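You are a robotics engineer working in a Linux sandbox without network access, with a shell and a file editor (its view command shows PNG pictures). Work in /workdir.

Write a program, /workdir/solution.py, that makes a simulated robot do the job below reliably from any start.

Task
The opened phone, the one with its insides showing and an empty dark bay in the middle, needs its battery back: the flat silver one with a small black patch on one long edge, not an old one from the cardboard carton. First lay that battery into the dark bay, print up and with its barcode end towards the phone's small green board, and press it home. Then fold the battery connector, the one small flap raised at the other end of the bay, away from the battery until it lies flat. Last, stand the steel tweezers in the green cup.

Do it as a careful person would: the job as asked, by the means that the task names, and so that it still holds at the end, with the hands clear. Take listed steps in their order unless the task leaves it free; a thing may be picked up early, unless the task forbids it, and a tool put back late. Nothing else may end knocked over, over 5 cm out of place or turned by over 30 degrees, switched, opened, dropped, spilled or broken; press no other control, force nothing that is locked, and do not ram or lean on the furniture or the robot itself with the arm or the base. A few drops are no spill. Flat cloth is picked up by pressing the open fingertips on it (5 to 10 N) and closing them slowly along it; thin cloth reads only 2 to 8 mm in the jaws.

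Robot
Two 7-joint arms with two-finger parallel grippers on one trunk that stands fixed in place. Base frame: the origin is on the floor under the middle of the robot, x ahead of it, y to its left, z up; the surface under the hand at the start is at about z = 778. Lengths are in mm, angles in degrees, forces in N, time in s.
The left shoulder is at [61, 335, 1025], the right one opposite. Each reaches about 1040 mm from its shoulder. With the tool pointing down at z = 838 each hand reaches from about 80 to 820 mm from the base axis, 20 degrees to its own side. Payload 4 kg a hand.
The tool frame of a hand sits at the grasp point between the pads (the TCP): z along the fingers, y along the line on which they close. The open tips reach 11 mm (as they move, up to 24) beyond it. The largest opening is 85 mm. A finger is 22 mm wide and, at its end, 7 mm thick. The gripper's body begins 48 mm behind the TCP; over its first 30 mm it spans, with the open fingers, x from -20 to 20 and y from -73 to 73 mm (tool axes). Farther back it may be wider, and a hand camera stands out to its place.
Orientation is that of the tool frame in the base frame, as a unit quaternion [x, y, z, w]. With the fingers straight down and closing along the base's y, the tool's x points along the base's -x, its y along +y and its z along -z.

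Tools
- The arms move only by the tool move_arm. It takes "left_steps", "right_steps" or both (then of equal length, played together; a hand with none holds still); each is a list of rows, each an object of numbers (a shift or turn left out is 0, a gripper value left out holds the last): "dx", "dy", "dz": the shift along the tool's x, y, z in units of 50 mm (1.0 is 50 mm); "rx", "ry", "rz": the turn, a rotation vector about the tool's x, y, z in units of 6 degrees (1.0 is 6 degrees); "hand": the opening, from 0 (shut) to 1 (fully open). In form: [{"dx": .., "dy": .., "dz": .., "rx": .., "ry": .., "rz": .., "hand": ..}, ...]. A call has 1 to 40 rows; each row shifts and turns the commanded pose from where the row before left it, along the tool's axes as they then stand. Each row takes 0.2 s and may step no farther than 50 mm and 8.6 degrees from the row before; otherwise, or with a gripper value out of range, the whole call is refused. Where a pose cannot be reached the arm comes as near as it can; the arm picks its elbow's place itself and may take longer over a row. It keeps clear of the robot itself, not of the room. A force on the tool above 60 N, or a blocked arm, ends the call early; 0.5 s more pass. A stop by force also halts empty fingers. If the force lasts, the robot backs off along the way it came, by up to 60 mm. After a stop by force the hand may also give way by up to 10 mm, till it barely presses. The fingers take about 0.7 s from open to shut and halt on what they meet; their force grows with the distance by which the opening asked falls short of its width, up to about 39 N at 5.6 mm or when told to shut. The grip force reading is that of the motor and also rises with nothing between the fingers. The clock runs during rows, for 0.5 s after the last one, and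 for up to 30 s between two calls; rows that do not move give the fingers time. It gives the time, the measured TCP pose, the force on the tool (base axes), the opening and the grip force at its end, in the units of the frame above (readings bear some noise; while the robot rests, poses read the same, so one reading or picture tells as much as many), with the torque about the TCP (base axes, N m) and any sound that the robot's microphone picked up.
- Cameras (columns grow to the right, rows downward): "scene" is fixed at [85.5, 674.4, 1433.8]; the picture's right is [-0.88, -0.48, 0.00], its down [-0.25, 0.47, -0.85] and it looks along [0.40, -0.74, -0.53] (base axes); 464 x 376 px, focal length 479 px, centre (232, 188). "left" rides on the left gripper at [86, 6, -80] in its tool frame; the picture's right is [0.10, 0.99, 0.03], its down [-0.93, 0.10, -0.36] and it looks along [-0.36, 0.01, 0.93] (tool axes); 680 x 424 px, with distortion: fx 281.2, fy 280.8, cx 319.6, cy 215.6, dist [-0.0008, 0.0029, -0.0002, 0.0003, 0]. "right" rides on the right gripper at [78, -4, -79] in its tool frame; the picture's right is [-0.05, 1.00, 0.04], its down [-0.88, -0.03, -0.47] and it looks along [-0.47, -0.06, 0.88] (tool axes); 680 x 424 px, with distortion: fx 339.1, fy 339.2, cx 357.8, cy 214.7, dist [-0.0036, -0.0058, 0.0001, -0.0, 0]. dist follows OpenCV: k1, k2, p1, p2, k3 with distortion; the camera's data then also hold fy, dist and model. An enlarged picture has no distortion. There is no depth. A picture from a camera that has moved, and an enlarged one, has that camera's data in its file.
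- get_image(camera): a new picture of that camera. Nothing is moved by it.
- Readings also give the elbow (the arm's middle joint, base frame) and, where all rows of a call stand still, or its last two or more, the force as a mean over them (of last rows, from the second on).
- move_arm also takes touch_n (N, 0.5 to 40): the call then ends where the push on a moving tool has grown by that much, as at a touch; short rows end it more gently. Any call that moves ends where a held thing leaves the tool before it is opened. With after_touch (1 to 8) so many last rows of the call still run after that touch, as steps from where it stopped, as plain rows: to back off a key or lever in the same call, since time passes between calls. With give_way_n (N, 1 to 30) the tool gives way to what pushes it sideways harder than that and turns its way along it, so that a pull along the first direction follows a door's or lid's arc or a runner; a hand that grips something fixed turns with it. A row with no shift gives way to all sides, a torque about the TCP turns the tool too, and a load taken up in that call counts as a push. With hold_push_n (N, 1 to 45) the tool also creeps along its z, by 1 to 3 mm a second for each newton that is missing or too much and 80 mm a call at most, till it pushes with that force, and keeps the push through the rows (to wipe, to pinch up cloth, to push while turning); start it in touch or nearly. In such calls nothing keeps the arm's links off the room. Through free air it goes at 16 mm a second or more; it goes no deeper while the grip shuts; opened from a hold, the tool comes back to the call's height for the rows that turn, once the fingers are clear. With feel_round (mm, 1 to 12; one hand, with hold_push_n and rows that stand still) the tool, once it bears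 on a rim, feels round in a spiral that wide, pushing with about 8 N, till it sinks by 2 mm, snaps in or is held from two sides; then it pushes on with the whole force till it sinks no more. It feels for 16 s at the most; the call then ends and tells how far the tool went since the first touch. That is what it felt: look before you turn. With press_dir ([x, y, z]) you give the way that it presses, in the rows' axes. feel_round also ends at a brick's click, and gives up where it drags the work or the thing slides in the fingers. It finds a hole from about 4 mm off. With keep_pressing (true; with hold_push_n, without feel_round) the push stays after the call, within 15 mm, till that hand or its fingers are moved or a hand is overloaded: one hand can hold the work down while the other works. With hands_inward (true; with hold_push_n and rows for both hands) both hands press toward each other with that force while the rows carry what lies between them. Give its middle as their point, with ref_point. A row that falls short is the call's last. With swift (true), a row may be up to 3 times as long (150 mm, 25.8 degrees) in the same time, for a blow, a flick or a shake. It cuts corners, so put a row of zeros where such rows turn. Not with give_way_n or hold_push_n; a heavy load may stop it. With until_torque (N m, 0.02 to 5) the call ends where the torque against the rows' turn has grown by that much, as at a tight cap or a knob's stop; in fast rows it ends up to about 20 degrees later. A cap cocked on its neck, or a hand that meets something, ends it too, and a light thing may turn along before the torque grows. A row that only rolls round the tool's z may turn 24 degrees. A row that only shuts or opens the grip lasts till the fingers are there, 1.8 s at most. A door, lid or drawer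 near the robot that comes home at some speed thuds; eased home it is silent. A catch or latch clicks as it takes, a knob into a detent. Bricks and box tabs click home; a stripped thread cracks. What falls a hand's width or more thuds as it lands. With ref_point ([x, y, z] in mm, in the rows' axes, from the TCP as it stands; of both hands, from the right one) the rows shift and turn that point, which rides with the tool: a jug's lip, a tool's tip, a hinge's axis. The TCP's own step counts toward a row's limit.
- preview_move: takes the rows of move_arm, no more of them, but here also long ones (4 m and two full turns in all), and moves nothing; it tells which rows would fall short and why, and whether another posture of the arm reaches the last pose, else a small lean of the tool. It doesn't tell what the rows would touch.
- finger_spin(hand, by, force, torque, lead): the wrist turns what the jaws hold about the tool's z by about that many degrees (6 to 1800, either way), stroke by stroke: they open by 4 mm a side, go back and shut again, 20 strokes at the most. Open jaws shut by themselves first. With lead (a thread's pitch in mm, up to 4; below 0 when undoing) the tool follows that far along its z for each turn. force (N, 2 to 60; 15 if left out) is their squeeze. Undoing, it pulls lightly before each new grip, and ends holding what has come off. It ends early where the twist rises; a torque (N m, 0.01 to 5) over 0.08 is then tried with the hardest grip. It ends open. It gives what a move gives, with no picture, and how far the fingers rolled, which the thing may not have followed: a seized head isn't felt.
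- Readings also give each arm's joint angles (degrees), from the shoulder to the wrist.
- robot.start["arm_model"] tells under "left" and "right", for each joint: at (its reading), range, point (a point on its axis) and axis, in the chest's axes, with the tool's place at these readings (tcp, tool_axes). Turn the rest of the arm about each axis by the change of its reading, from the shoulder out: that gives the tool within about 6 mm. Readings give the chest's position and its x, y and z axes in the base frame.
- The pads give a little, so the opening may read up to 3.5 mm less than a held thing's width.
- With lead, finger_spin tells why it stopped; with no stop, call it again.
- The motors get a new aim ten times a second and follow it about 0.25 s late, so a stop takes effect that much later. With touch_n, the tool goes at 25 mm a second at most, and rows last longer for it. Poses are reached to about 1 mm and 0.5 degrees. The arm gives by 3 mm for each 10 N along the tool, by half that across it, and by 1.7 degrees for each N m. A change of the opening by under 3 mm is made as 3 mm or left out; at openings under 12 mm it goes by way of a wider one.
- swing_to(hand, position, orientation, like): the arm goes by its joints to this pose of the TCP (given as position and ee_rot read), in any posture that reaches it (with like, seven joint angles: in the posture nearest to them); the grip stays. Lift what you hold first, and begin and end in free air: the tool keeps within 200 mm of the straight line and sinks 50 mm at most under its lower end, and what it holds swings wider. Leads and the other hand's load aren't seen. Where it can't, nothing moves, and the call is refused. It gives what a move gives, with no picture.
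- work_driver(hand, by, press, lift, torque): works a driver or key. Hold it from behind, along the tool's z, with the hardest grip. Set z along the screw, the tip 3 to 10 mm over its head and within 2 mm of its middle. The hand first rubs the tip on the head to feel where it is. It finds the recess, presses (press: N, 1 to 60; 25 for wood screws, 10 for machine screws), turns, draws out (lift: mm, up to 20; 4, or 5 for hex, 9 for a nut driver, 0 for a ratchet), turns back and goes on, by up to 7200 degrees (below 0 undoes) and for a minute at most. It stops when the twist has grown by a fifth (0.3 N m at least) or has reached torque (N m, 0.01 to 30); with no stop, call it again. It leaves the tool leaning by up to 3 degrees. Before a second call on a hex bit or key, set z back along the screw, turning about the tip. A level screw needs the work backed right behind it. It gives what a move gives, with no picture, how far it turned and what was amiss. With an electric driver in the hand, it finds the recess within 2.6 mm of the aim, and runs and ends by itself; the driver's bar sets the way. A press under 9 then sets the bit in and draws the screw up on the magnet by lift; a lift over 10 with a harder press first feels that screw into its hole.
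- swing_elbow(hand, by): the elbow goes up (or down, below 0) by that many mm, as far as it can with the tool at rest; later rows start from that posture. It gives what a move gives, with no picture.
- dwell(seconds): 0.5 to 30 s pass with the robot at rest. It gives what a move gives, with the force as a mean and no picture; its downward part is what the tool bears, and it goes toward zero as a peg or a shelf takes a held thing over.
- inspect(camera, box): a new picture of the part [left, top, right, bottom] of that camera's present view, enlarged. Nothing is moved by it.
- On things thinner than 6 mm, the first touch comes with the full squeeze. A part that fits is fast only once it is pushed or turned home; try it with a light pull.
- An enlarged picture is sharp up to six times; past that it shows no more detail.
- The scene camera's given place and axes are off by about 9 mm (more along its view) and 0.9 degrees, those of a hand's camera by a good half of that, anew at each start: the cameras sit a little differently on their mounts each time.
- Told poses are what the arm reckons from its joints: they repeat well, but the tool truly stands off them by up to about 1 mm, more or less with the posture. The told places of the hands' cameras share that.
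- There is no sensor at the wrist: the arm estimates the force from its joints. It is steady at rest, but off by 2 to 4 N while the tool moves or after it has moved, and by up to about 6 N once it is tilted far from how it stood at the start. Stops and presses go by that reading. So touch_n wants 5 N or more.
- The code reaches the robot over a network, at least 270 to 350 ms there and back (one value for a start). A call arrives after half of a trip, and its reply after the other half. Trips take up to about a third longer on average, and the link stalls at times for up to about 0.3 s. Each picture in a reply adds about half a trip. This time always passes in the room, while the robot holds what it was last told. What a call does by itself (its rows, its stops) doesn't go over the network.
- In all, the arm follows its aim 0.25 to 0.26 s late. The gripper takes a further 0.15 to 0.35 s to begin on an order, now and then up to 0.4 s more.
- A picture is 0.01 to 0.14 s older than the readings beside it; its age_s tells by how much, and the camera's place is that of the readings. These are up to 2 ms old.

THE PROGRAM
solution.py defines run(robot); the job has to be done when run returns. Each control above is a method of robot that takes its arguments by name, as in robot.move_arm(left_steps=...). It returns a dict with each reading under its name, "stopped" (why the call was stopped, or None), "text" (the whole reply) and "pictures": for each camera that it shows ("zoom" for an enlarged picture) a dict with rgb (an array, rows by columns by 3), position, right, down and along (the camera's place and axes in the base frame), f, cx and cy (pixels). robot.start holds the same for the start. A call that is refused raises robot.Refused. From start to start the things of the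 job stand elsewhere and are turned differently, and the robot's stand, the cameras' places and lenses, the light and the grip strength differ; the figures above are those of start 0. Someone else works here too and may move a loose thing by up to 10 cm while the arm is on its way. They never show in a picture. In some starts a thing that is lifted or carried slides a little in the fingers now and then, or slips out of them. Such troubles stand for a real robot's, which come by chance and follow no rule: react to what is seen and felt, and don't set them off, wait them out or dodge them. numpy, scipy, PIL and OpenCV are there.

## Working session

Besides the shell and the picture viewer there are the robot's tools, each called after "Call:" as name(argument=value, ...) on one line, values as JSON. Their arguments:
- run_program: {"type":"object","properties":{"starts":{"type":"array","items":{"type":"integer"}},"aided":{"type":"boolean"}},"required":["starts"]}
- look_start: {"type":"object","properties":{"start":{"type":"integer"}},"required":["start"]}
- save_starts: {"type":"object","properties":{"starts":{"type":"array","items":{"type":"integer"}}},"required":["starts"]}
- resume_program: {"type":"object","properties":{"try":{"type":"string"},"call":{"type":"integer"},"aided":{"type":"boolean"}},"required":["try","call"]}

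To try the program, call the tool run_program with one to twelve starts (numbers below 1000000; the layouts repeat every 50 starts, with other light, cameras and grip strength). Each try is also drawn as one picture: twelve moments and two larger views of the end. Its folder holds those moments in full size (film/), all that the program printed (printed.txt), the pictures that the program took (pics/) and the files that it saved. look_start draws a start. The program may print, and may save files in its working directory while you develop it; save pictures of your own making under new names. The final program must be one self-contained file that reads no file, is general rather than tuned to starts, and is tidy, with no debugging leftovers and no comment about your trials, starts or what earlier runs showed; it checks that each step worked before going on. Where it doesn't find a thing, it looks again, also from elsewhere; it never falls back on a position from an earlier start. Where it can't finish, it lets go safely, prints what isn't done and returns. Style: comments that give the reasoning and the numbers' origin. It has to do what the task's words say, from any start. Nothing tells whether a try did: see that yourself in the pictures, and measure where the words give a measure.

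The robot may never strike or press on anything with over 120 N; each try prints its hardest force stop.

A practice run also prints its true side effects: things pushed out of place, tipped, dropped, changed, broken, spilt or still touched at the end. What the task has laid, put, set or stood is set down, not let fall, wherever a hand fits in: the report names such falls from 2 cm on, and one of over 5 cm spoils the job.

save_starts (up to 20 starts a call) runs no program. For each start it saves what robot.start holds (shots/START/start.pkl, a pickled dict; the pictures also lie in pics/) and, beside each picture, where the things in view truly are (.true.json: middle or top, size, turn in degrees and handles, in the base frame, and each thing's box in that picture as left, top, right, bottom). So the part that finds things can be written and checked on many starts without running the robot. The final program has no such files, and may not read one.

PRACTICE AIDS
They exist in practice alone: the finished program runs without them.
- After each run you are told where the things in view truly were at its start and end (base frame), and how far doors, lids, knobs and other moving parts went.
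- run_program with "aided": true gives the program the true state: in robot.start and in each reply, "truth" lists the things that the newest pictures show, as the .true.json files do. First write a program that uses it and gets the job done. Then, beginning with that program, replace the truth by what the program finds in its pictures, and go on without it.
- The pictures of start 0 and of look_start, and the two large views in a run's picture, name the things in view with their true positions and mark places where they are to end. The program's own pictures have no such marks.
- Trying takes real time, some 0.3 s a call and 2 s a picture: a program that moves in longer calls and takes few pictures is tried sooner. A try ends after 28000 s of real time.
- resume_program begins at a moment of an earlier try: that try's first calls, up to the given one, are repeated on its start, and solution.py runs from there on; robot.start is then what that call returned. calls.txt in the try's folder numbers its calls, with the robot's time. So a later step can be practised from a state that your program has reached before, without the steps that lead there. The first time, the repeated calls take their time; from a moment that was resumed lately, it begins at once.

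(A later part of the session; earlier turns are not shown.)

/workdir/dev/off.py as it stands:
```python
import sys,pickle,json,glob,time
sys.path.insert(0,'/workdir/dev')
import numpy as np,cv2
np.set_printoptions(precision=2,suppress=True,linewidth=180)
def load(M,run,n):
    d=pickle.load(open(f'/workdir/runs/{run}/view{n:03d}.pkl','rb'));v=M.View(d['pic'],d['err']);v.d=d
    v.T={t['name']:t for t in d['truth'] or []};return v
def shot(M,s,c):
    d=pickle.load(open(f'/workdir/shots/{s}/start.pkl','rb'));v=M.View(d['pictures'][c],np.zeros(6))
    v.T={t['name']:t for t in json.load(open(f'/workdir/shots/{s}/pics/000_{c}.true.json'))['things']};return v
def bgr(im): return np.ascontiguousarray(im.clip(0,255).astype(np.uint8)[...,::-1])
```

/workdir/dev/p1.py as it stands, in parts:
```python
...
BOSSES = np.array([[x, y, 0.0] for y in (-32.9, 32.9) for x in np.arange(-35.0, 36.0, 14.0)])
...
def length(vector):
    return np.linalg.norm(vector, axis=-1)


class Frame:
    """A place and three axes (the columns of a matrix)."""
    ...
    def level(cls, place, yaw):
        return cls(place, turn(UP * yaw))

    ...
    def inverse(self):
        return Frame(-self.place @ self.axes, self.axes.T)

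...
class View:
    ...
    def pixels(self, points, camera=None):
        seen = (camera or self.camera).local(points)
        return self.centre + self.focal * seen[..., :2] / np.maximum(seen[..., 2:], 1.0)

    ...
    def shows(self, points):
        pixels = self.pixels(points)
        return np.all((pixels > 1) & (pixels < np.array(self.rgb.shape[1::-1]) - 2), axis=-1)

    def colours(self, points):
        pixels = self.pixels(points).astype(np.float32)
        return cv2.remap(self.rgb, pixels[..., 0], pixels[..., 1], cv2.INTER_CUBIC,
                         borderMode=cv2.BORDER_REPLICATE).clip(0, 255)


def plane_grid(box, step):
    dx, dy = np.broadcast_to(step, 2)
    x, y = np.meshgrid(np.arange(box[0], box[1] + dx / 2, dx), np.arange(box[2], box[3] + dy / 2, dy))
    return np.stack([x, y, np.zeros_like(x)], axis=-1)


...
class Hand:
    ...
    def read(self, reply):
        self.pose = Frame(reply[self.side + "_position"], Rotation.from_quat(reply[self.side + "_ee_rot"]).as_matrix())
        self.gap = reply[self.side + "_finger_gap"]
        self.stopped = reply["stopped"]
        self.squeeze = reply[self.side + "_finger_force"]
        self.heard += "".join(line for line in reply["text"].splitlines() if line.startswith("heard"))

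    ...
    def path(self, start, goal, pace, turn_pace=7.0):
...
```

```bash
cd /workdir && cat > /tmp/t.py <<'E'
import sys,re;sys.path.insert(0,'/workdir/dev')
from off import *
import p1 as M
from p1 import *
def track_phone(view, guess):
    step=0.1
    cells = plane_grid((-2.2, 2.2, 0.2, 2.2), step)
    arc = ndimage.gaussian_filter(np.float32(abs(length(cells) - 1.15) < 0.35), 0.2/step)
    grid = plane_grid((-4.2, 4.2, -1.3, 3.7), step)
    B,S,Q=[],[],[]
    for boss in BOSSES:
        out = [1, np.sign(boss[1]), 1]
        score = cv2.matchTemplate(view.colours(guess(boss + grid*out)) @ np.float32([0.5, 0.5, -0.7]), arc, cv2.TM_CCOEFF_NORMED)
        best = np.unravel_index(score.argmax(), score.shape)
        Q.append(int(score[best]*10))
        if score[best]>0.7 and view.shows(guess(boss)):
            B.append(boss);S.append(view.pixels(guess(boss+(grid[best]-cells[0,0])*out)))
    if len(B)<4: return None,Q,0
    fit = least_squares(lambda x: (view.pixels(Frame.level(x[:3], x[3])(B)) - S).ravel(),[*guess.place, guess.yaw], loss="soft_l1", f_scale=0.5)
    return Frame.level(fit.x[:3], fit.x[3]),Q,np.median(abs(fit.fun))
for run in ('013_start0','013_start1','013_start3','013_start6','013_start5','012_start5','012_start9','012_start4'):
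    L=open(f'/workdir/runs/{run}/log.txt').read()
    fp=re.findall(r'fit_phone view(\d+) .* -> <(\S+) (\S+) (\S+) y(\S+)',L)
    fb={int(f[0]):f[1:] for f in re.findall(r'fit_battery view(\d+) .* -> <(\S+) (\S+) (\S+) y(\S+)',L)}
    k=[i for i,f in enumerate(fp) if int(f[0])>30][0]
    n0=int(fp[k][0]);n1=int(fp[k+1][0]);ph=M.Frame.level([float(a) for a in fp[k][1:4]],float(fp[k][4]))
    ns=sorted(int(f[-7:-4]) for f in glob.glob(f'/workdir/runs/{run}/view*.pkl'))
    print(run)
    for n in [n for n in ns if n0<=n<=n1 and n!=n0+1]:
        v=load(M,run,n);f,Q,e=track_phone(v,ph)
        if f is None: print('  ',n,None,Q);continue
        r=ph.inverse()*f;o=''
        if n in fb:
            b=f.inverse()*M.Frame.level([float(a) for a in fb[n][:3]],float(fb[n][3]));o='bat %.2f %.2f %.2f y%.2f'%(*b.place,b.yaw)
        print('   %d (%.2f %.2f %.2f y%.2f)'%(n,*r.place,r.yaw),''.join(map(str,Q)),'%.1f'%e,o)
E
python3 /tmp/t.py
```

```text
013_start0
   36 (0.00 0.00 0.00 y-0.00) 999944899955 0.0 
   45 (-0.30 0.10 -0.05 y-0.00) 994499992199 0.1 bat -0.83 -0.15 5.21 y0.04
   48 (-0.64 0.62 0.21 y0.07) 999999999999 0.1 bat -0.60 -0.36 1.94 y0.11
013_start1
   36 (0.00 0.00 0.00 y0.00) 999933999955 0.0 
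   45 (0.06 0.55 0.09 y0.13) 884487994289 0.2 bat -1.16 -0.52 5.26 y-0.24
   48 (-0.07 0.28 0.40 y0.13) 888899888888 0.1 bat -0.63 -0.56 1.78 y0.08
013_start3
   37 (0.00 0.00 0.00 y0.00) 999934999955 0.0 
   46 (0.17 0.06 0.10 y-0.18) 993599994299 0.1 bat -1.53 0.13 5.60 y-0.21
   49 (0.05 -0.31 0.13 y-0.18) 885499992369 0.1 bat -1.02 -0.48 4.99 y0.30
   56 (0.02 0.47 0.21 y0.35) 994499994289 0.2 bat -1.28 0.11 5.17 y-0.35
   63 (-0.75 -0.30 0.10 y0.20) 994499992279 0.1 bat -0.78 0.10 4.74 y-0.19
   70 (0.28 0.17 0.08 y0.31) 993599993269 0.2 bat -0.95 0.02 5.01 y-0.29
   73 (0.07 0.03 0.30 y0.31) 999999554678 0.1 bat -0.79 -0.40 3.18 y-0.67
013_start6
   37 (0.00 0.00 0.00 y0.00) 999933999955 0.0 
   46 (0.40 -0.54 -0.08 y0.07) 885499994299 0.1 bat -1.26 -0.06 4.88 y0.18
   53 (0.45 0.45 0.07 y0.32) 884399995399 0.2 bat -1.47 -0.19 5.61 y0.11
   60 (0.77 0.92 0.14 y0.35) 884499995179 0.2 bat -1.12 -0.22 4.99 y-0.43
   67 (-0.12 -0.20 0.21 y0.08) 884399995189 0.1 bat -1.44 -0.17 5.60 y-0.34
   74 (0.03 0.38 0.25 y0.32) 884499995199 0.1 bat -1.52 -0.08 4.95 y0.03
   77 (0.11 0.28 0.11 y0.28) 884598994359 0.1 bat -0.85 -0.56 5.33 y-0.42
   80 (0.21 0.18 0.12 y0.31) 898999888888 0.1 bat -0.58 -0.57 3.41 y-0.56
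013_start5
   37 (0.00 0.00 0.00 y-0.00) 999965999965 0.0 
   46 (0.25 -0.11 0.15 y0.23) 994569992399 0.1 bat -0.87 -0.31 5.01 y-0.08
   53 (-0.49 0.21 -0.05 y0.34) 993559986099 0.1 bat -0.85 0.42 5.30 y-0.20
   60 (-0.43 1.14 -0.06 y0.73) 992589995199 0.2 bat -1.27 -0.45 4.98 y-0.57
   67 None [5, 5, 3, 5, 4, 3, 5, 4, 4, 1, 5, 4]
   70 None [2, 2, 3, 1, -1, 0, 5, 5, 4, 3, 5, 6]
012_start5
   38 (0.00 0.00 0.00 y-0.00) 999965999955 0.0 
   47 (0.13 0.02 -0.14 y0.43) 994569992399 0.1 bat -1.24 -0.44 5.30 y-0.30
   52 (0.64 -0.56 -0.03 y0.29) 993559993199 0.1 bat -1.38 0.38 5.16 y-0.24
   56 (0.35 -0.58 0.08 y0.33) 999999999999 0.1 bat -1.35 0.25 1.99 y-0.19
012_start9
   36 (0.00 0.00 0.00 y-0.00) 999923999954 0.0 
   44 (-0.06 0.08 0.18 y0.35) 994499992459 0.2 bat -0.83 -0.32 4.87 y-0.29
   48 (0.09 -0.05 0.38 y0.38) 999999999999 0.1 bat -0.93 -0.27 1.87 y-0.32
012_start4
   36 (-0.02 0.02 0.06 y0.01) 999955799955 0.1 
   45 (-0.00 0.11 -0.12 y-0.08) 994499993279 0.1 bat -1.19 -0.30 4.91 y0.16
   49 (0.07 0.25 -0.24 y-0.06) 999999999999 0.1 bat -1.33 -0.21 2.03 y0.12
```

```bash
cd /workdir && ls && cat mk.sh && wc -l dev/*.py
```

```text
__pycache__
dev
mk.sh
pics
runs
shots
solution.py
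start0
v
cd /workdir; cat dev/p1.py dev/p3.py dev/p2.py dev/debug.py $1 > solution.py; python3 -m py_compile solution.py
   46 dev/base.py
   60 dev/debug.py
   27 dev/e1.py
   61 dev/e2.py
   19 dev/e3.py
   16 dev/e4.py
   37 dev/e5.py
   21 dev/e6.py
   14 dev/mont.py
   11 dev/off.py
  397 dev/p1.py
  366 dev/p2.py
   64 dev/p3.py
   57 dev/v2.py
   12 dev/views.py
   30 dev/vis.py
   27 dev/x1.py
 1265 total
```

```bash
cd /workdir && cat dev/p1.py
```

```text
import cv2
import numpy as np
from scipy import ndimage
from scipy.optimize import least_squares
from scipy.spatial.transform import Rotation

UP = np.array([0.0, 0.0, 1.0])
MAX_GAP = 85.0

BOSSES = np.array([[x, y, 0.0] for y in (-32.9, 32.9) for x in np.arange(-35.0, 36.0, 14.0)])
SEAT = np.array([-1.0, 0.0, 1.8])
RIM_HEIGHT = 5.6
MAT_THICK = 3.0
BENCH_Z = 778.0
BATTERY_HALF = np.array([39.2, 30.7])
BATTERY_LINE = np.array([37.6, 29.45])
BATTERY_THICK = 4.3
BATTERY_GAP = 61.9
BARCODE = (15.7, 35.4, -7.6, 4.7)
PATCH = (-10.8, 10.8, 17.5, 30.3)

FLAP_Y = 22.0
FLAP_HEAD = (-48.8, -45.6, 18.6, 25.6)
TWEEZERS_LONG = 131.0
CUP_HEIGHT = 70.0
CUP_RADII = (20.8, 30.0)
SHOULDER = np.array([61.0, -335.0, 1025.0])

MAT_COLOUR = (105, 106, 100)
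PHONE_SKETCH = [((-106, 63, -41, 41), MAT_COLOUR), ((-101, 59, -36, 36), (98, 96, 99)),
                ((41, 57, -33, 33), (90, 125, 85)), ((-98, -42, -32, 32), (80, 110, 145)),
                ((-74, -52, -14, 28), (185, 170, 150)), ((-73, -64, 0, 20), (220, 150, 110))]
BATTERY_SKETCH = [((-44, 44, -36, 36), MAT_COLOUR), ((-39, 39, -31, 31), (175, 172, 165)),
                  (BARCODE, (200, 198, 192)), (PATCH, (55, 55, 55))]


class Setback(Exception):
    """An attempt at a step has failed; the step may be begun again from a fresh look."""


def turn(vector):
    return Rotation.from_rotvec(vector, degrees=True).as_matrix()


def turn_vector(matrix):
    return Rotation.from_matrix(matrix).as_rotvec(degrees=True)


def wrap(angle, middle=0.0):
    return (angle - middle + 180.0) % 360.0 - 180.0 + middle


def bearing(vector):
    return np.degrees(np.arctan2(vector[1], vector[0]))


def length(vector):
    return np.linalg.norm(vector, axis=-1)


class Frame:
    """A place and three axes (the columns of a matrix)."""

    def __init__(self, place, axes=np.eye(3)):
        self.place = np.array(place, float)
        self.axes = axes

    @classmethod
    def level(cls, place, yaw):
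        return cls(place, turn(UP * yaw))

    def __call__(self, points):
        return np.asarray(points, float) @ self.axes.T + self.place

    def __mul__(self, other):
        return Frame(self(other.place), self.axes @ other.axes)

    def inverse(self):
        return Frame(-self.place @ self.axes, self.axes.T)

    def local(self, points):
        return (np.asarray(points, float) - self.place) @ self.axes

    def moved(self, shift):
        return Frame(self.place + shift, self.axes)

    def nudged(self, step):
        return self * Frame(step[:3], turn(step[3:]))

    @property
    def yaw(self):
        return bearing(self.axes[:, 0])

    @property
    def tilt(self):
        return np.degrees(np.arccos(min(1.0, abs(self.axes[2, 2]))))


class View:
    def __init__(self, picture, mount_error):
        self.rgb = np.ascontiguousarray(picture["rgb"], np.float32)
        axes = np.array([picture["right"], picture["down"], picture["along"]]).T
        self.told = Frame(picture["position"], Rotation.from_matrix(axes).as_matrix())
        self.camera = self.told.nudged(mount_error)
        self.focal = np.array([picture["f"], picture.get("fy", picture["f"])])
        self.centre = np.array([picture["cx"], picture["cy"]])

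    def pixels(self, points, camera=None):
        seen = (camera or self.camera).local(points)
        return self.centre + self.focal * seen[..., :2] / np.maximum(seen[..., 2:], 1.0)

    def on_plane(self, pixels, plane):
        camera = plane.inverse() * self.camera
        flat = (np.asarray(pixels, float) - self.centre) / self.focal
        rays = flat @ camera.axes[:, :2].T + camera.axes[:, 2]
        return camera.place - rays * camera.place[2] / rays[..., 2:]

    def shows(self, points):
        pixels = self.pixels(points)
        return np.all((pixels > 1) & (pixels < np.array(self.rgb.shape[1::-1]) - 2), axis=-1)

    def colours(self, points):
        pixels = self.pixels(points).astype(np.float32)
        return cv2.remap(self.rgb, pixels[..., 0], pixels[..., 1], cv2.INTER_CUBIC,
                         borderMode=cv2.BORDER_REPLICATE).clip(0, 255)


def plane_grid(box, step):
    dx, dy = np.broadcast_to(step, 2)
    x, y = np.meshgrid(np.arange(box[0], box[1] + dx / 2, dx), np.arange(box[2], box[3] + dy / 2, dy))
    return np.stack([x, y, np.zeros_like(x)], axis=-1)


def shades(rgb, lightness):
    r, g, b = np.moveaxis(np.log(rgb + 20.0), -1, 0)
    return np.stack([lightness * (r + g + b) / 3, 1.5 * (r - b), 2.5 * (g - (r + b) / 2)], axis=-1).astype(np.float32)


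def peak_offset(before, at, after):
    return 0.5 * (before - after) / np.minimum(before - 2 * at + after, -1e-9)


def best_distinct(found, count=4):
    kept = []
    for score, frame in sorted(found, key=lambda item: -item[0]):
        if all(length(frame.place - other.place) > 20 or abs(wrap(frame.yaw - other.yaw)) > 30 for _, other in kept):
            kept.append((score, frame))
    return kept[:count]


def match_sketch(view, sketch, around, radius, lightness):
    step = 1.5
    cells = plane_grid(sketch[0][0], step)
    drawing = np.zeros(cells.shape, np.float32)
    for (x0, x1, y0, y1), colour in sketch:
        drawing[(cells[..., 0] >= x0) & (cells[..., 0] < x1 + step / 2)
                & (cells[..., 1] >= y0) & (cells[..., 1] < y1 + step / 2)] = colour
    drawing = shades(cv2.GaussianBlur(drawing, (0, 0), 1.0), lightness)
    grid = plane_grid((-radius, radius, -radius, radius), step)
    found = []
    for yaw in range(0, 360, 5):
        plane = Frame.level(around, yaw)
        top = shades(cv2.GaussianBlur(view.colours(plane(grid)), (0, 0), 0.7), lightness)
        score = cv2.matchTemplate(top, drawing, cv2.TM_CCOEFF_NORMED)
        places = plane(grid[:score.shape[0], :score.shape[1]] - cells[0, 0])
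        score[~view.shows(places)] = 0
        best = np.unravel_index(score.argmax(), score.shape)
        found.append((score[best], Frame.level(places[best], yaw)))
    return best_distinct(found)


def find_bosses(view, guess, doubt):
    step = 0.2
    grid = guess(plane_grid(np.array([-1, 1, -1, 1]) * (42 + doubt), step))
    brass = view.colours(grid) @ np.float32([0.5, 0.5, -0.7])
    radius = length(plane_grid((-2, 2, -2, 2), step))
    ring = ndimage.gaussian_filter(((radius > 0.8) & (radius < 1.5)).astype(np.float32), 1.2)
    score = cv2.matchTemplate(np.pad(brass, len(ring) // 2, mode="edge"), ring, cv2.TM_CCOEFF_NORMED)
    peaks = (score == ndimage.maximum_filter(score, 15)) & (score > 0.55) & view.shows(grid)
    i, j = np.array(np.nonzero(peaks[1:-1, 1:-1])) + 1
    rings = guess.local(grid[i, j])
    rings[:, 0] += step * peak_offset(score[i, j - 1], score[i, j], score[i, j + 1])
    rings[:, 1] += step * peak_offset(score[i - 1, j], score[i, j], score[i + 1, j])
    best, best_votes = None, 0
    for yaw in np.arange(-6, 6.1, 1.0):
        shifts = rings[:, None] - BOSSES @ turn(UP * yaw).T
        for shift in shifts[length(shifts) < doubt]:
            misses = length(shifts - shift)
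            votes = np.maximum(0, 1 - (misses.min(0) / 2.5) ** 2).sum()
            if votes > best_votes:
                best, best_votes = misses, votes
    if best_votes < 4.5:
        return None
    hit = best.min(0) < 2.5
    return BOSSES[hit], view.pixels(guess(rings[best.argmin(0)[hit]]))


def fit_phone(view, guess, doubt, least):
    found = find_bosses(view, guess, doubt)
    if found is None or len(found[0]) < least:
        return None
    bosses, pixels = found
    fit = least_squares(lambda x: (view.pixels(Frame.level(x[:3], x[3])(bosses)) - pixels).ravel(),
                        [*guess.place, guess.yaw], loss="soft_l1", f_scale=0.5)
    return Frame.level(fit.x[:3], fit.x[3]) if np.median(abs(fit.fun)) < 2.0 else None


def box_edges(box, spacing, margin):
    x0, x1, y0, y1 = box
    xs = np.linspace(x0 + margin, x1 - margin, max(2, round((x1 - x0) / spacing)))
    ys = np.linspace(y0 + margin, y1 - margin, max(2, round((y1 - y0) / spacing)))
    return np.array([[[x, y, 0], [0, side, 0]] for y, side in ((y0, -1), (y1, 1)) for x in xs]
                    + [[[x, y, 0], [side, 0, 0]] for x, side in ((x0, -1), (x1, 1)) for y in ys], float)


def battery_border(half):
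    edges = box_edges((-half[0], half[0], -half[1], half[1]), 4.0, 4.0)
    return edges[(abs(edges[:, 0, 0]) > PATCH[1] + 3) | (edges[:, 0, 1] < 0)]


def trace_edges(view, frame, edges, kind, span):
    step = 0.05
    points, normals = edges[:, 0], edges[:, 1]
    offsets = np.arange(-span - 1, span + 1 + step / 2, step)
    across = points[:, None] + offsets[:, None] * normals[:, None]
    sideways = np.cross(normals, UP)[:, None]
    profile = np.mean([view.colours(frame(across + s * sideways)).mean(-1) for s in np.linspace(-1.5, 1.5, 11)], 0)
    profile /= profile.max(1, keepdims=True) + 10
    if kind == "line":
        response = -ndimage.gaussian_filter1d(profile, 0.22 / step, order=2, truncate=6) * (0.22 / step) ** 2
    else:
        response = ndimage.gaussian_filter1d(profile, 0.3 / step, order=1) * (0.3 / step)
        response *= 1 if kind == "dark inside" else -1
    rows, best = np.arange(len(points)), np.where(abs(offsets) <= span, response, -1).argmax(1)
    seen = frame(points + offsets[best, None] * normals)
    good = (response[rows, best] > 0.015) & (abs(offsets[best]) < span - step) & view.shows(seen)
    return edges[good], view.pixels(seen[good])


def fit_battery(view, guess, slack=(3.0, 4.0)):
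    patch = box_edges(PATCH, 3.0, 4.5)
    patch = (patch[patch[:, 1, 1] <= 0], "dark inside")
    label = (box_edges(BARCODE, 4.0, 2.5), "light inside")
    outline = (battery_border(BATTERY_HALF), "light inside")
    line = (battery_border(BATTERY_LINE), "line")
    weights = np.array([0, 0, 1 / slack[0], 1 / slack[1], 1 / slack[1], 0])
    step = np.zeros(6)
    for parts, span, noise in (((outline, patch), 5.0, 0.6), ((outline, patch), 2.0, 0.3),
                               ((line, patch, label), 0.9, 0.1), ((line, patch, label), 0.6, 0.08)):
        frame = guess.nudged(step)
        traced = [trace_edges(view, frame, edges, kind, span) for edges, kind in parts]
        edges, pixels = (np.concatenate(column) for column in zip(*traced))
        if len(edges) < 20:
            return None

        def misses(x):
            off = np.sum((view.on_plane(pixels, guess.nudged(x)) - edges[:, 0]) * edges[:, 1], axis=1)
            return np.concatenate([off / noise, x * weights])

        fit = least_squares(misses, step, loss="cauchy" if span < 5 else "soft_l1")
        step = fit.x
    share = np.sum(abs(fit.fun[:-6]) * noise < 0.25) / sum(len(edges) for edges, _ in parts)
    return guess.nudged(step) if share > 0.55 else None


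def tip_reach(gap):
    return np.sqrt(57.15 ** 2 - (gap / 2 - 6.5) ** 2) - 32.5


FINGERS_DOWN = np.diag([1.0, -1.0, -1.0])


def pointing_down(place, heading):
    return Frame(place, turn(UP * heading) @ FINGERS_DOWN)


class Hand:
    def __init__(self, robot, side):
        self.robot, self.side = robot, side
        self.mid_heading = 65.0 if side == "right" else -15.0
        self.mount_error = np.zeros(6)
        self.heard = ""
        self.read(robot.dwell(seconds=0.5))
        self.aim = self.pose
        self.lens = None

    def read(self, reply):
        self.pose = Frame(reply[self.side + "_position"], Rotation.from_quat(reply[self.side + "_ee_rot"]).as_matrix())
        self.gap = reply[self.side + "_finger_gap"]
        self.stopped = reply["stopped"]
        self.squeeze = reply[self.side + "_finger_force"]
        self.heard += "".join(line for line in reply["text"].splitlines() if line.startswith("heard"))

    def lean_and_heading(self, frame):
        along = frame.axes[:, 2]
        axis = np.cross(-UP, along)
        lean = axis / max(length(axis), 1e-9) * np.degrees(np.arctan2(length(axis), -along[2]))
        return np.append(lean, wrap(bearing(turn(-lean) @ frame.axes[:, 0]), self.mid_heading))

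    def path(self, start, goal, pace, turn_pace=7.0):
        a, b = self.lean_and_heading(start), self.lean_and_heading(goal)
        if abs(wrap(b[3] - a[3])) < 20:
            b[3] = wrap(b[3], a[3])
        turning = length(b[:3] - a[:3]) + abs(b[3] - a[3])
        count = int(max(1, np.ceil(length(goal.place - start.place) / pace), np.ceil(turning / turn_pace)))
        frames = []
        for part in np.arange(1, count + 1) / count:
            now = a + part * (b - a)
            frames.append(Frame(start.place + part * (goal.place - start.place),
                                turn(now[:3]) @ turn(UP * now[3]) @ FINGERS_DOWN))
        return frames

    def rows(self, frames):
        rows = []
        for before, after in zip([self.aim] + frames, frames):
            step = before.inverse() * after
            values = np.concatenate([step.place / 50.0, turn_vector(step.axes) / 6.0])
            rows.append(dict(zip(("dx", "dy", "dz", "rx", "ry", "rz"), map(float, values))))
        return rows

    def send(self, rows, **options):
        self.read(self.robot.move_arm(**{self.side + "_steps": rows}, **options))

    def move(self, *goals, pace=40.0, gap=None, **options):
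        frames = []
        for goal in goals:
            frames += self.path(frames[-1] if frames else self.aim, goal, pace)
        frames.append(frames[-1])
        for first in range(0, len(frames), 40):
            part = frames[first:first + 40]
            rows = self.rows(part)
            if gap is not None:
                rows[0]["hand"] = gap / MAX_GAP
            start = self.aim
            self.send(rows, **options)
            self.aim = part[-1]
            if self.stopped and "touch_n" in options and len(goals) == 1:
                way = (self.aim.place - start.place) / max(length(self.aim.place - start.place), 1e-9)
                self.aim = Frame(start.place + way * ((self.pose.place - start.place) @ way), self.aim.axes)
                return False
            if self.stopped or length(self.pose.place - self.aim.place) > 4:
                self.aim = self.pose
                return False
        return True

    def settle(self, goal, within, tries=6):
        for _ in range(tries):
            shift = goal.place - self.pose.place
            twist = turn_vector(goal.axes @ self.pose.axes.T)
            if max(abs(shift)) < within and abs(twist[2]) < within:
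                break
            if not self.move(Frame(self.aim.place + 0.8 * shift, turn(0.8 * twist) @ self.aim.axes), pace=3.0):
                break

    def grip(self, gap):
        self.send([{"hand": gap / MAX_GAP}, {"dz": 0.0}])

    def touch(self, distance, force=6.0, pace=1.5):
        return not self.move(self.aim * Frame([0, 0, distance]), pace=pace, touch_n=force)

    def look(self, points=None):
        if points is None or self.lens is None:
            self.lens = View(self.robot.get_image(camera=self.side)["pictures"][self.side], self.mount_error)
            self.mount = self.pose.inverse() * self.lens.told
            if points is None:
                return self.lens
        size = np.array(self.lens.rgb.shape[1::-1])
        pixels = self.lens.pixels(points, (self.pose * self.mount).nudged(self.mount_error)).clip(0, size)
        half = size / 2 * np.clip(max(np.ptp(pixels, axis=0) / size), 1 / 6, 1)
        middle = np.clip((pixels.min(0) + pixels.max(0)) / 2, half, size - half)
        box = [int(round(v)) for v in (*(middle - half), *(middle + half))]
        return View(self.robot.inspect(camera=self.side, box=box)["pictures"]["zoom"], self.mount_error)


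def corners(half_x, half_y):
    return np.array([[x, y, 0.0] for x in (-half_x, half_x) for y in (-half_y, half_y)])


def fit_mount(sights, phone):
    def misses(x):
        frame = Frame.level(x[6:9], x[9])
        wobble = x[10:].reshape(-1, 6)
        off = [(view.pixels(frame(bosses), view.told.nudged(x[:6] + w)) - pixels).ravel() / 0.2
               for (view, bosses, pixels), w in zip(sights, wobble)]
        return np.concatenate(off + [(wobble / np.repeat([0.25, 0.04], 3)).ravel(), x[:6] / np.repeat([3.0, 0.5], 3)])

    first = np.concatenate([np.zeros(6), phone.place, [phone.yaw], np.zeros(6 * len(sights))])
    x = least_squares(misses, least_squares(misses, first).x, loss="soft_l1").x
    if abs(x[10:].reshape(-1, 6)[:, :3]).max() > 1.5:
        return None
    return x[:6], Frame.level(x[6:9], x[9])


def green_end_ahead(view, phone):
    ahead, behind = (np.median(shades(view.colours(phone(plane_grid((x, x + 6, -28, 16), 1.0))), 0), axis=(0, 1)).sum()
                     for x in (43, -50))
    return ahead > behind
```

```bash
cd /workdir && cat dev/p3.py; cat dev/debug.py; cat dev/off.py; cat /tmp/t.py
```

```text
def flap_is_flat(view, phone):
    grey = view.colours(phone(plane_grid(FLAP_HEAD, 0.3))).mean(-1)
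    return np.percentile(grey, 4) > 0.75 * np.percentile(grey, 90)


def match_tweezers(view, around, reach, turns, step):
    box = np.array([36, TWEEZERS_LONG + 15, -8, 8])
    cells = plane_grid(box, step)
    x, y = cells[..., 0], cells[..., 1]
    spread = 0.7 + 5.2 * x / TWEEZERS_LONG
    legs = [np.float32(np.maximum(0, 1 - abs(y - side * spread) / 0.6) * np.sign(TWEEZERS_LONG - x)) for side in (-1, 1)]
    grid = plane_grid(box + np.repeat(reach, 2) * [-1, 1, -1, 1], step)
    beside = round(1.5 / step[1])
    found = []
    for angle in turns:
        plane = Frame.level(around.place, around.yaw + angle)
        points = plane(grid + UP * 6)
        grey = np.log(view.colours(points).mean(-1) + 20)
        ridge = grey - np.maximum(np.roll(grey, beside, 0), np.roll(grey, -beside, 0))
        ridge = np.float32(np.clip(ridge / 0.1, 0, 1) * view.shows(points))
        score = np.minimum(*(cv2.matchTemplate(ridge, leg / leg.clip(0).sum(), cv2.TM_CCORR) for leg in legs))
        best = np.unravel_index(score.argmax(), score.shape)
        found.append((score[best], Frame.level(plane(grid[best] - cells[0, 0]), plane.yaw)))
    return best_distinct(found)


def cup_outline(foot, scale=1.0):
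    ring = turn(np.outer(np.arange(0, 360, 10), UP))[:, :, 0]
    return foot + scale * np.concatenate([ring * CUP_RADII[0], ring * CUP_RADII[1] + UP * CUP_HEIGHT])


def lime(rgb):
    hue, saturation, value = np.moveaxis(cv2.cvtColor(cv2.GaussianBlur(rgb, (0, 0), 0.7), cv2.COLOR_RGB2HSV), -1, 0)
    return (hue > 62) & (hue < 115) & (saturation > 0.42) & (value > 30)


def find_cup(view, bench_z):
    mask = ndimage.binary_opening(lime(view.rgb))
    labels, count = ndimage.label(ndimage.binary_dilation(mask, iterations=max(3, round(view.focal[0] / 80))))
    ways = turn(np.outer(np.arange(0, 360, 15), UP))[:, :2, 0].T
    for label in range(1, count + 1):
        pixels = np.argwhere(mask & (labels == label))[:, ::-1]
        if len(pixels) < 100:
            continue
        extent = (pixels @ ways).max(0) + 0.5
        first = view.on_plane(pixels.mean(0), Frame(UP * (bench_z + CUP_HEIGHT / 2))) + UP * bench_z
        pixel_size = length(first - view.camera.place) / view.focal[0]

        def misses(x):
            drawn = view.pixels(cup_outline(first + [x[0], x[1], 0], 1 + x[2]))
            return np.append(pixel_size * ((drawn @ ways).max(0) - extent), 30 * x[2])

        fit = least_squares(misses, np.zeros(3), loss="soft_l1")
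        if np.mean(abs(fit.fun)) < 2.0 and abs(fit.x[2]) < 0.15:
            return first + [fit.x[0], fit.x[1], 0]
    return None


def cup_is_empty(view, foot):
    mouth = plane_grid((-30, 30, -30, 30), 0.5)
    other = ~lime(view.colours(foot + UP * CUP_HEIGHT + mouth)) & (length(mouth) < CUP_RADII[1] - 3)
    return other.sum() * 0.5 ** 2 < 15


# ---------------------------------------------------------------- development only
import pickle as _pk, time as _time, functools as _ft
np.set_printoptions(precision=2, suppress=True, linewidth=200)
_LOG = open('log.txt', 'w')
def P(*a):
    print(' '.join(' '.join(str(x) if not isinstance(x, (float, np.floating)) else '%.2f' % x for x in a).split()).replace('[ ', '[').replace(' ]', ']'), file=_LOG, flush=True)
Frame.__repr__ = lambda s: '<%.2f %.2f %.2f y%.2f t%.2f>' % (*s.place, s.yaw, s.tilt)
TRUTH = {}
class Spy:
    def __init__(s, r):
        s._r = r; s.n = 0; s.start = r.start; s.Refused = r.Refused
        for t in r.start.get('truth', []): TRUTH[t['name']] = t
    def __getattr__(s, name):
        f = getattr(s._r, name)
        def call(**k):
            r = f(**k); s.n += 1; s.last = r
            for t in r.get('truth', []):
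                o = TRUTH.get(t['name']); TRUTH[t['name']] = t
                if o and t['name'] in ('opened phone', 'phone battery', 'steel tweezers', 'green cup') and length(np.subtract(o['centre'], t['centre'])) > 3: P('  TRUTH', t['name'], o['centre'], '->', t['centre'], t['yaw'], t.get('tilt'))
            if name in ('move_arm', 'swing_to', 'swing_elbow'):
                h = 'left' if 'left_steps' in k or k.get('hand') == 'left' else 'right'
                extra = [l[:130] for l in r['text'].split('\n') if not l.startswith(('left_', 'right_', 'time', 'chest', 'right joints', 'left joints'))]
                extra = [l.replace('the force on the tool changed by as much as was asked; the commanded pose now lies on the row', 'TOUCH') for l in extra]
                P('  #%d' % s.n, h[0], 't%.0f' % r['time'], r[h + '_position'], 'F', r[h + '_contact_force'], 'g', r[h + '_finger_gap'], r[h + '_finger_force'], 'j', np.round(r[h + '_joint angles']).astype(int), *extra)
            return r
        return call
_look = Hand.look
def _saved_look(self, *a, **k):
    v = _look(self, *a, **k); v.n = self.robot.n
    pic = list(self.robot.last['pictures'].values())[0]
    _pk.dump(dict(pic=pic, err=self.mount_error.copy(), pose=(self.pose.place, self.pose.axes), gap=self.gap, truth=self.robot.last.get('truth')), open('view%03d.pkl' % v.n, 'wb'))
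    return v
Hand.look = _saved_look
View.__repr__ = lambda s: 'view%d' % getattr(s, 'n', -1)
def _traced(f):
    @_ft.wraps(f)
    def g(*a, **k):
        t = _time.process_time(); r = f(*a, **k)
        P(f.__name__, *[x for x in a if isinstance(x, (View, Frame))], '->', r, '(%.1fs)' % (_time.process_time() - t))
        return r
    return g
for _n in ('match_sketch', 'fit_phone', 'fit_battery', 'fit_mount', 'match_tweezers', 'find_cup', 'cup_is_empty', 'flap_is_flat'):
    if _n in globals(): globals()[_n] = _traced(globals()[_n])
def _init(self, *a):
    Exception.__init__(self, *a); P('SETBACK', *a); print('setback:', *a)
Setback.__init__ = _init
def _step(f):
    @_ft.wraps(f)
    def g(self, *a, **k):
        P('==', f.__name__, *a, k or ''); r = f(self, *a, **k)
        if r is not None: P('  =', f.__name__, r)
        return r
    return g
for _n in ('calibrate', 'lay_battery', 'pick_battery', 'place_battery', 'push_battery', 'press', 'press_battery', 'fold_connector', 'stand_tweezers', 'pick_tweezers', 'put_in_cup', 'let_go', 'seat_misses'):
    if hasattr(Job, _n): setattr(Job, _n, _step(getattr(Job, _n)))
_run = run
def run(robot):
    _run(Spy(robot))
import sys,pickle,json,glob,time
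sys.path.insert(0,'/workdir/dev')
import numpy as np,cv2
np.set_printoptions(precision=2,suppress=True,linewidth=180)
def load(M,run,n):
    d=pickle.load(open(f'/workdir/runs/{run}/view{n:03d}.pkl','rb'));v=M.View(d['pic'],d['err']);v.d=d
    v.T={t['name']:t for t in d['truth'] or []};return v
def shot(M,s,c):
    d=pickle.load(open(f'/workdir/shots/{s}/start.pkl','rb'));v=M.View(d['pictures'][c],np.zeros(6))
    v.T={t['name']:t for t in json.load(open(f'/workdir/shots/{s}/pics/000_{c}.true.json'))['things']};return v
def bgr(im): return np.ascontiguousarray(im.clip(0,255).astype(np.uint8)[...,::-1])
import sys,re;sys.path.insert(0,'/workdir/dev')
from off import *
import p1 as M
from p1 import *
def track_phone(view, guess):
    step=0.1
    cells = plane_grid((-2.2, 2.2, 0.2, 2.2), step)
    arc = ndimage.gaussian_filter(np.float32(abs(length(cells) - 1.15) < 0.35), 0.2/step)
    grid = plane_grid((-4.2, 4.2, -1.3, 3.7), step)
    B,S,Q=[],[],[]
    for boss in BOSSES:
        out = [1, np.sign(boss[1]), 1]
        score = cv2.matchTemplate(view.colours(guess(boss + grid*out)) @ np.float32([0.5, 0.5, -0.7]), arc, cv2.TM_CCOEFF_NORMED)
        best = np.unravel_index(score.argmax(), score.shape)
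        Q.append(int(score[best]*10))
        if score[best]>0.7 and view.shows(guess(boss)):
            B.append(boss);S.append(view.pixels(guess(boss+(grid[best]-cells[0,0])*out)))
    if len(B)<4: return None,Q,0
    fit = least_squares(lambda x: (view.pixels(Frame.level(x[:3], x[3])(B)) - S).ravel(),[*guess.place, guess.yaw], loss="soft_l1", f_scale=0.5)
    return Frame.level(fit.x[:3], fit.x[3]),Q,np.median(abs(fit.fun))
for run in ('013_start0','013_start1','013_start3','013_start6','013_start5','012_start5','012_start9','012_start4'):
    L=open(f'/workdir/runs/{run}/log.txt').read()
    fp=re.findall(r'fit_phone view(\d+) .* -> <(\S+) (\S+) (\S+) y(\S+)',L)
    fb={int(f[0]):f[1:] for f in re.findall(r'fit_battery view(\d+) .* -> <(\S+) (\S+) (\S+) y(\S+)',L)}
    k=[i for i,f in enumerate(fp) if int(f[0])>30][0]
    n0=int(fp[k][0]);n1=int(fp[k+1][0]);ph=M.Frame.level([float(a) for a in fp[k][1:4]],float(fp[k][4]))
    ns=sorted(int(f[-7:-4]) for f in glob.glob(f'/workdir/runs/{run}/view*.pkl'))
    print(run)
    for n in [n for n in ns if n0<=n<=n1 and n!=n0+1]:
        v=load(M,run,n);f,Q,e=track_phone(v,ph)
        if f is None: print('  ',n,None,Q);continue
        r=ph.inverse()*f;o=''
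        if n in fb:
            b=f.inverse()*M.Frame.level([float(a) for a in fb[n][:3]],float(fb[n][3]));o='bat %.2f %.2f %.2f y%.2f'%(*b.place,b.yaw)
        print('   %d (%.2f %.2f %.2f y%.2f)'%(n,*r.place,r.yaw),''.join(map(str,Q)),'%.1f'%e,o)
```

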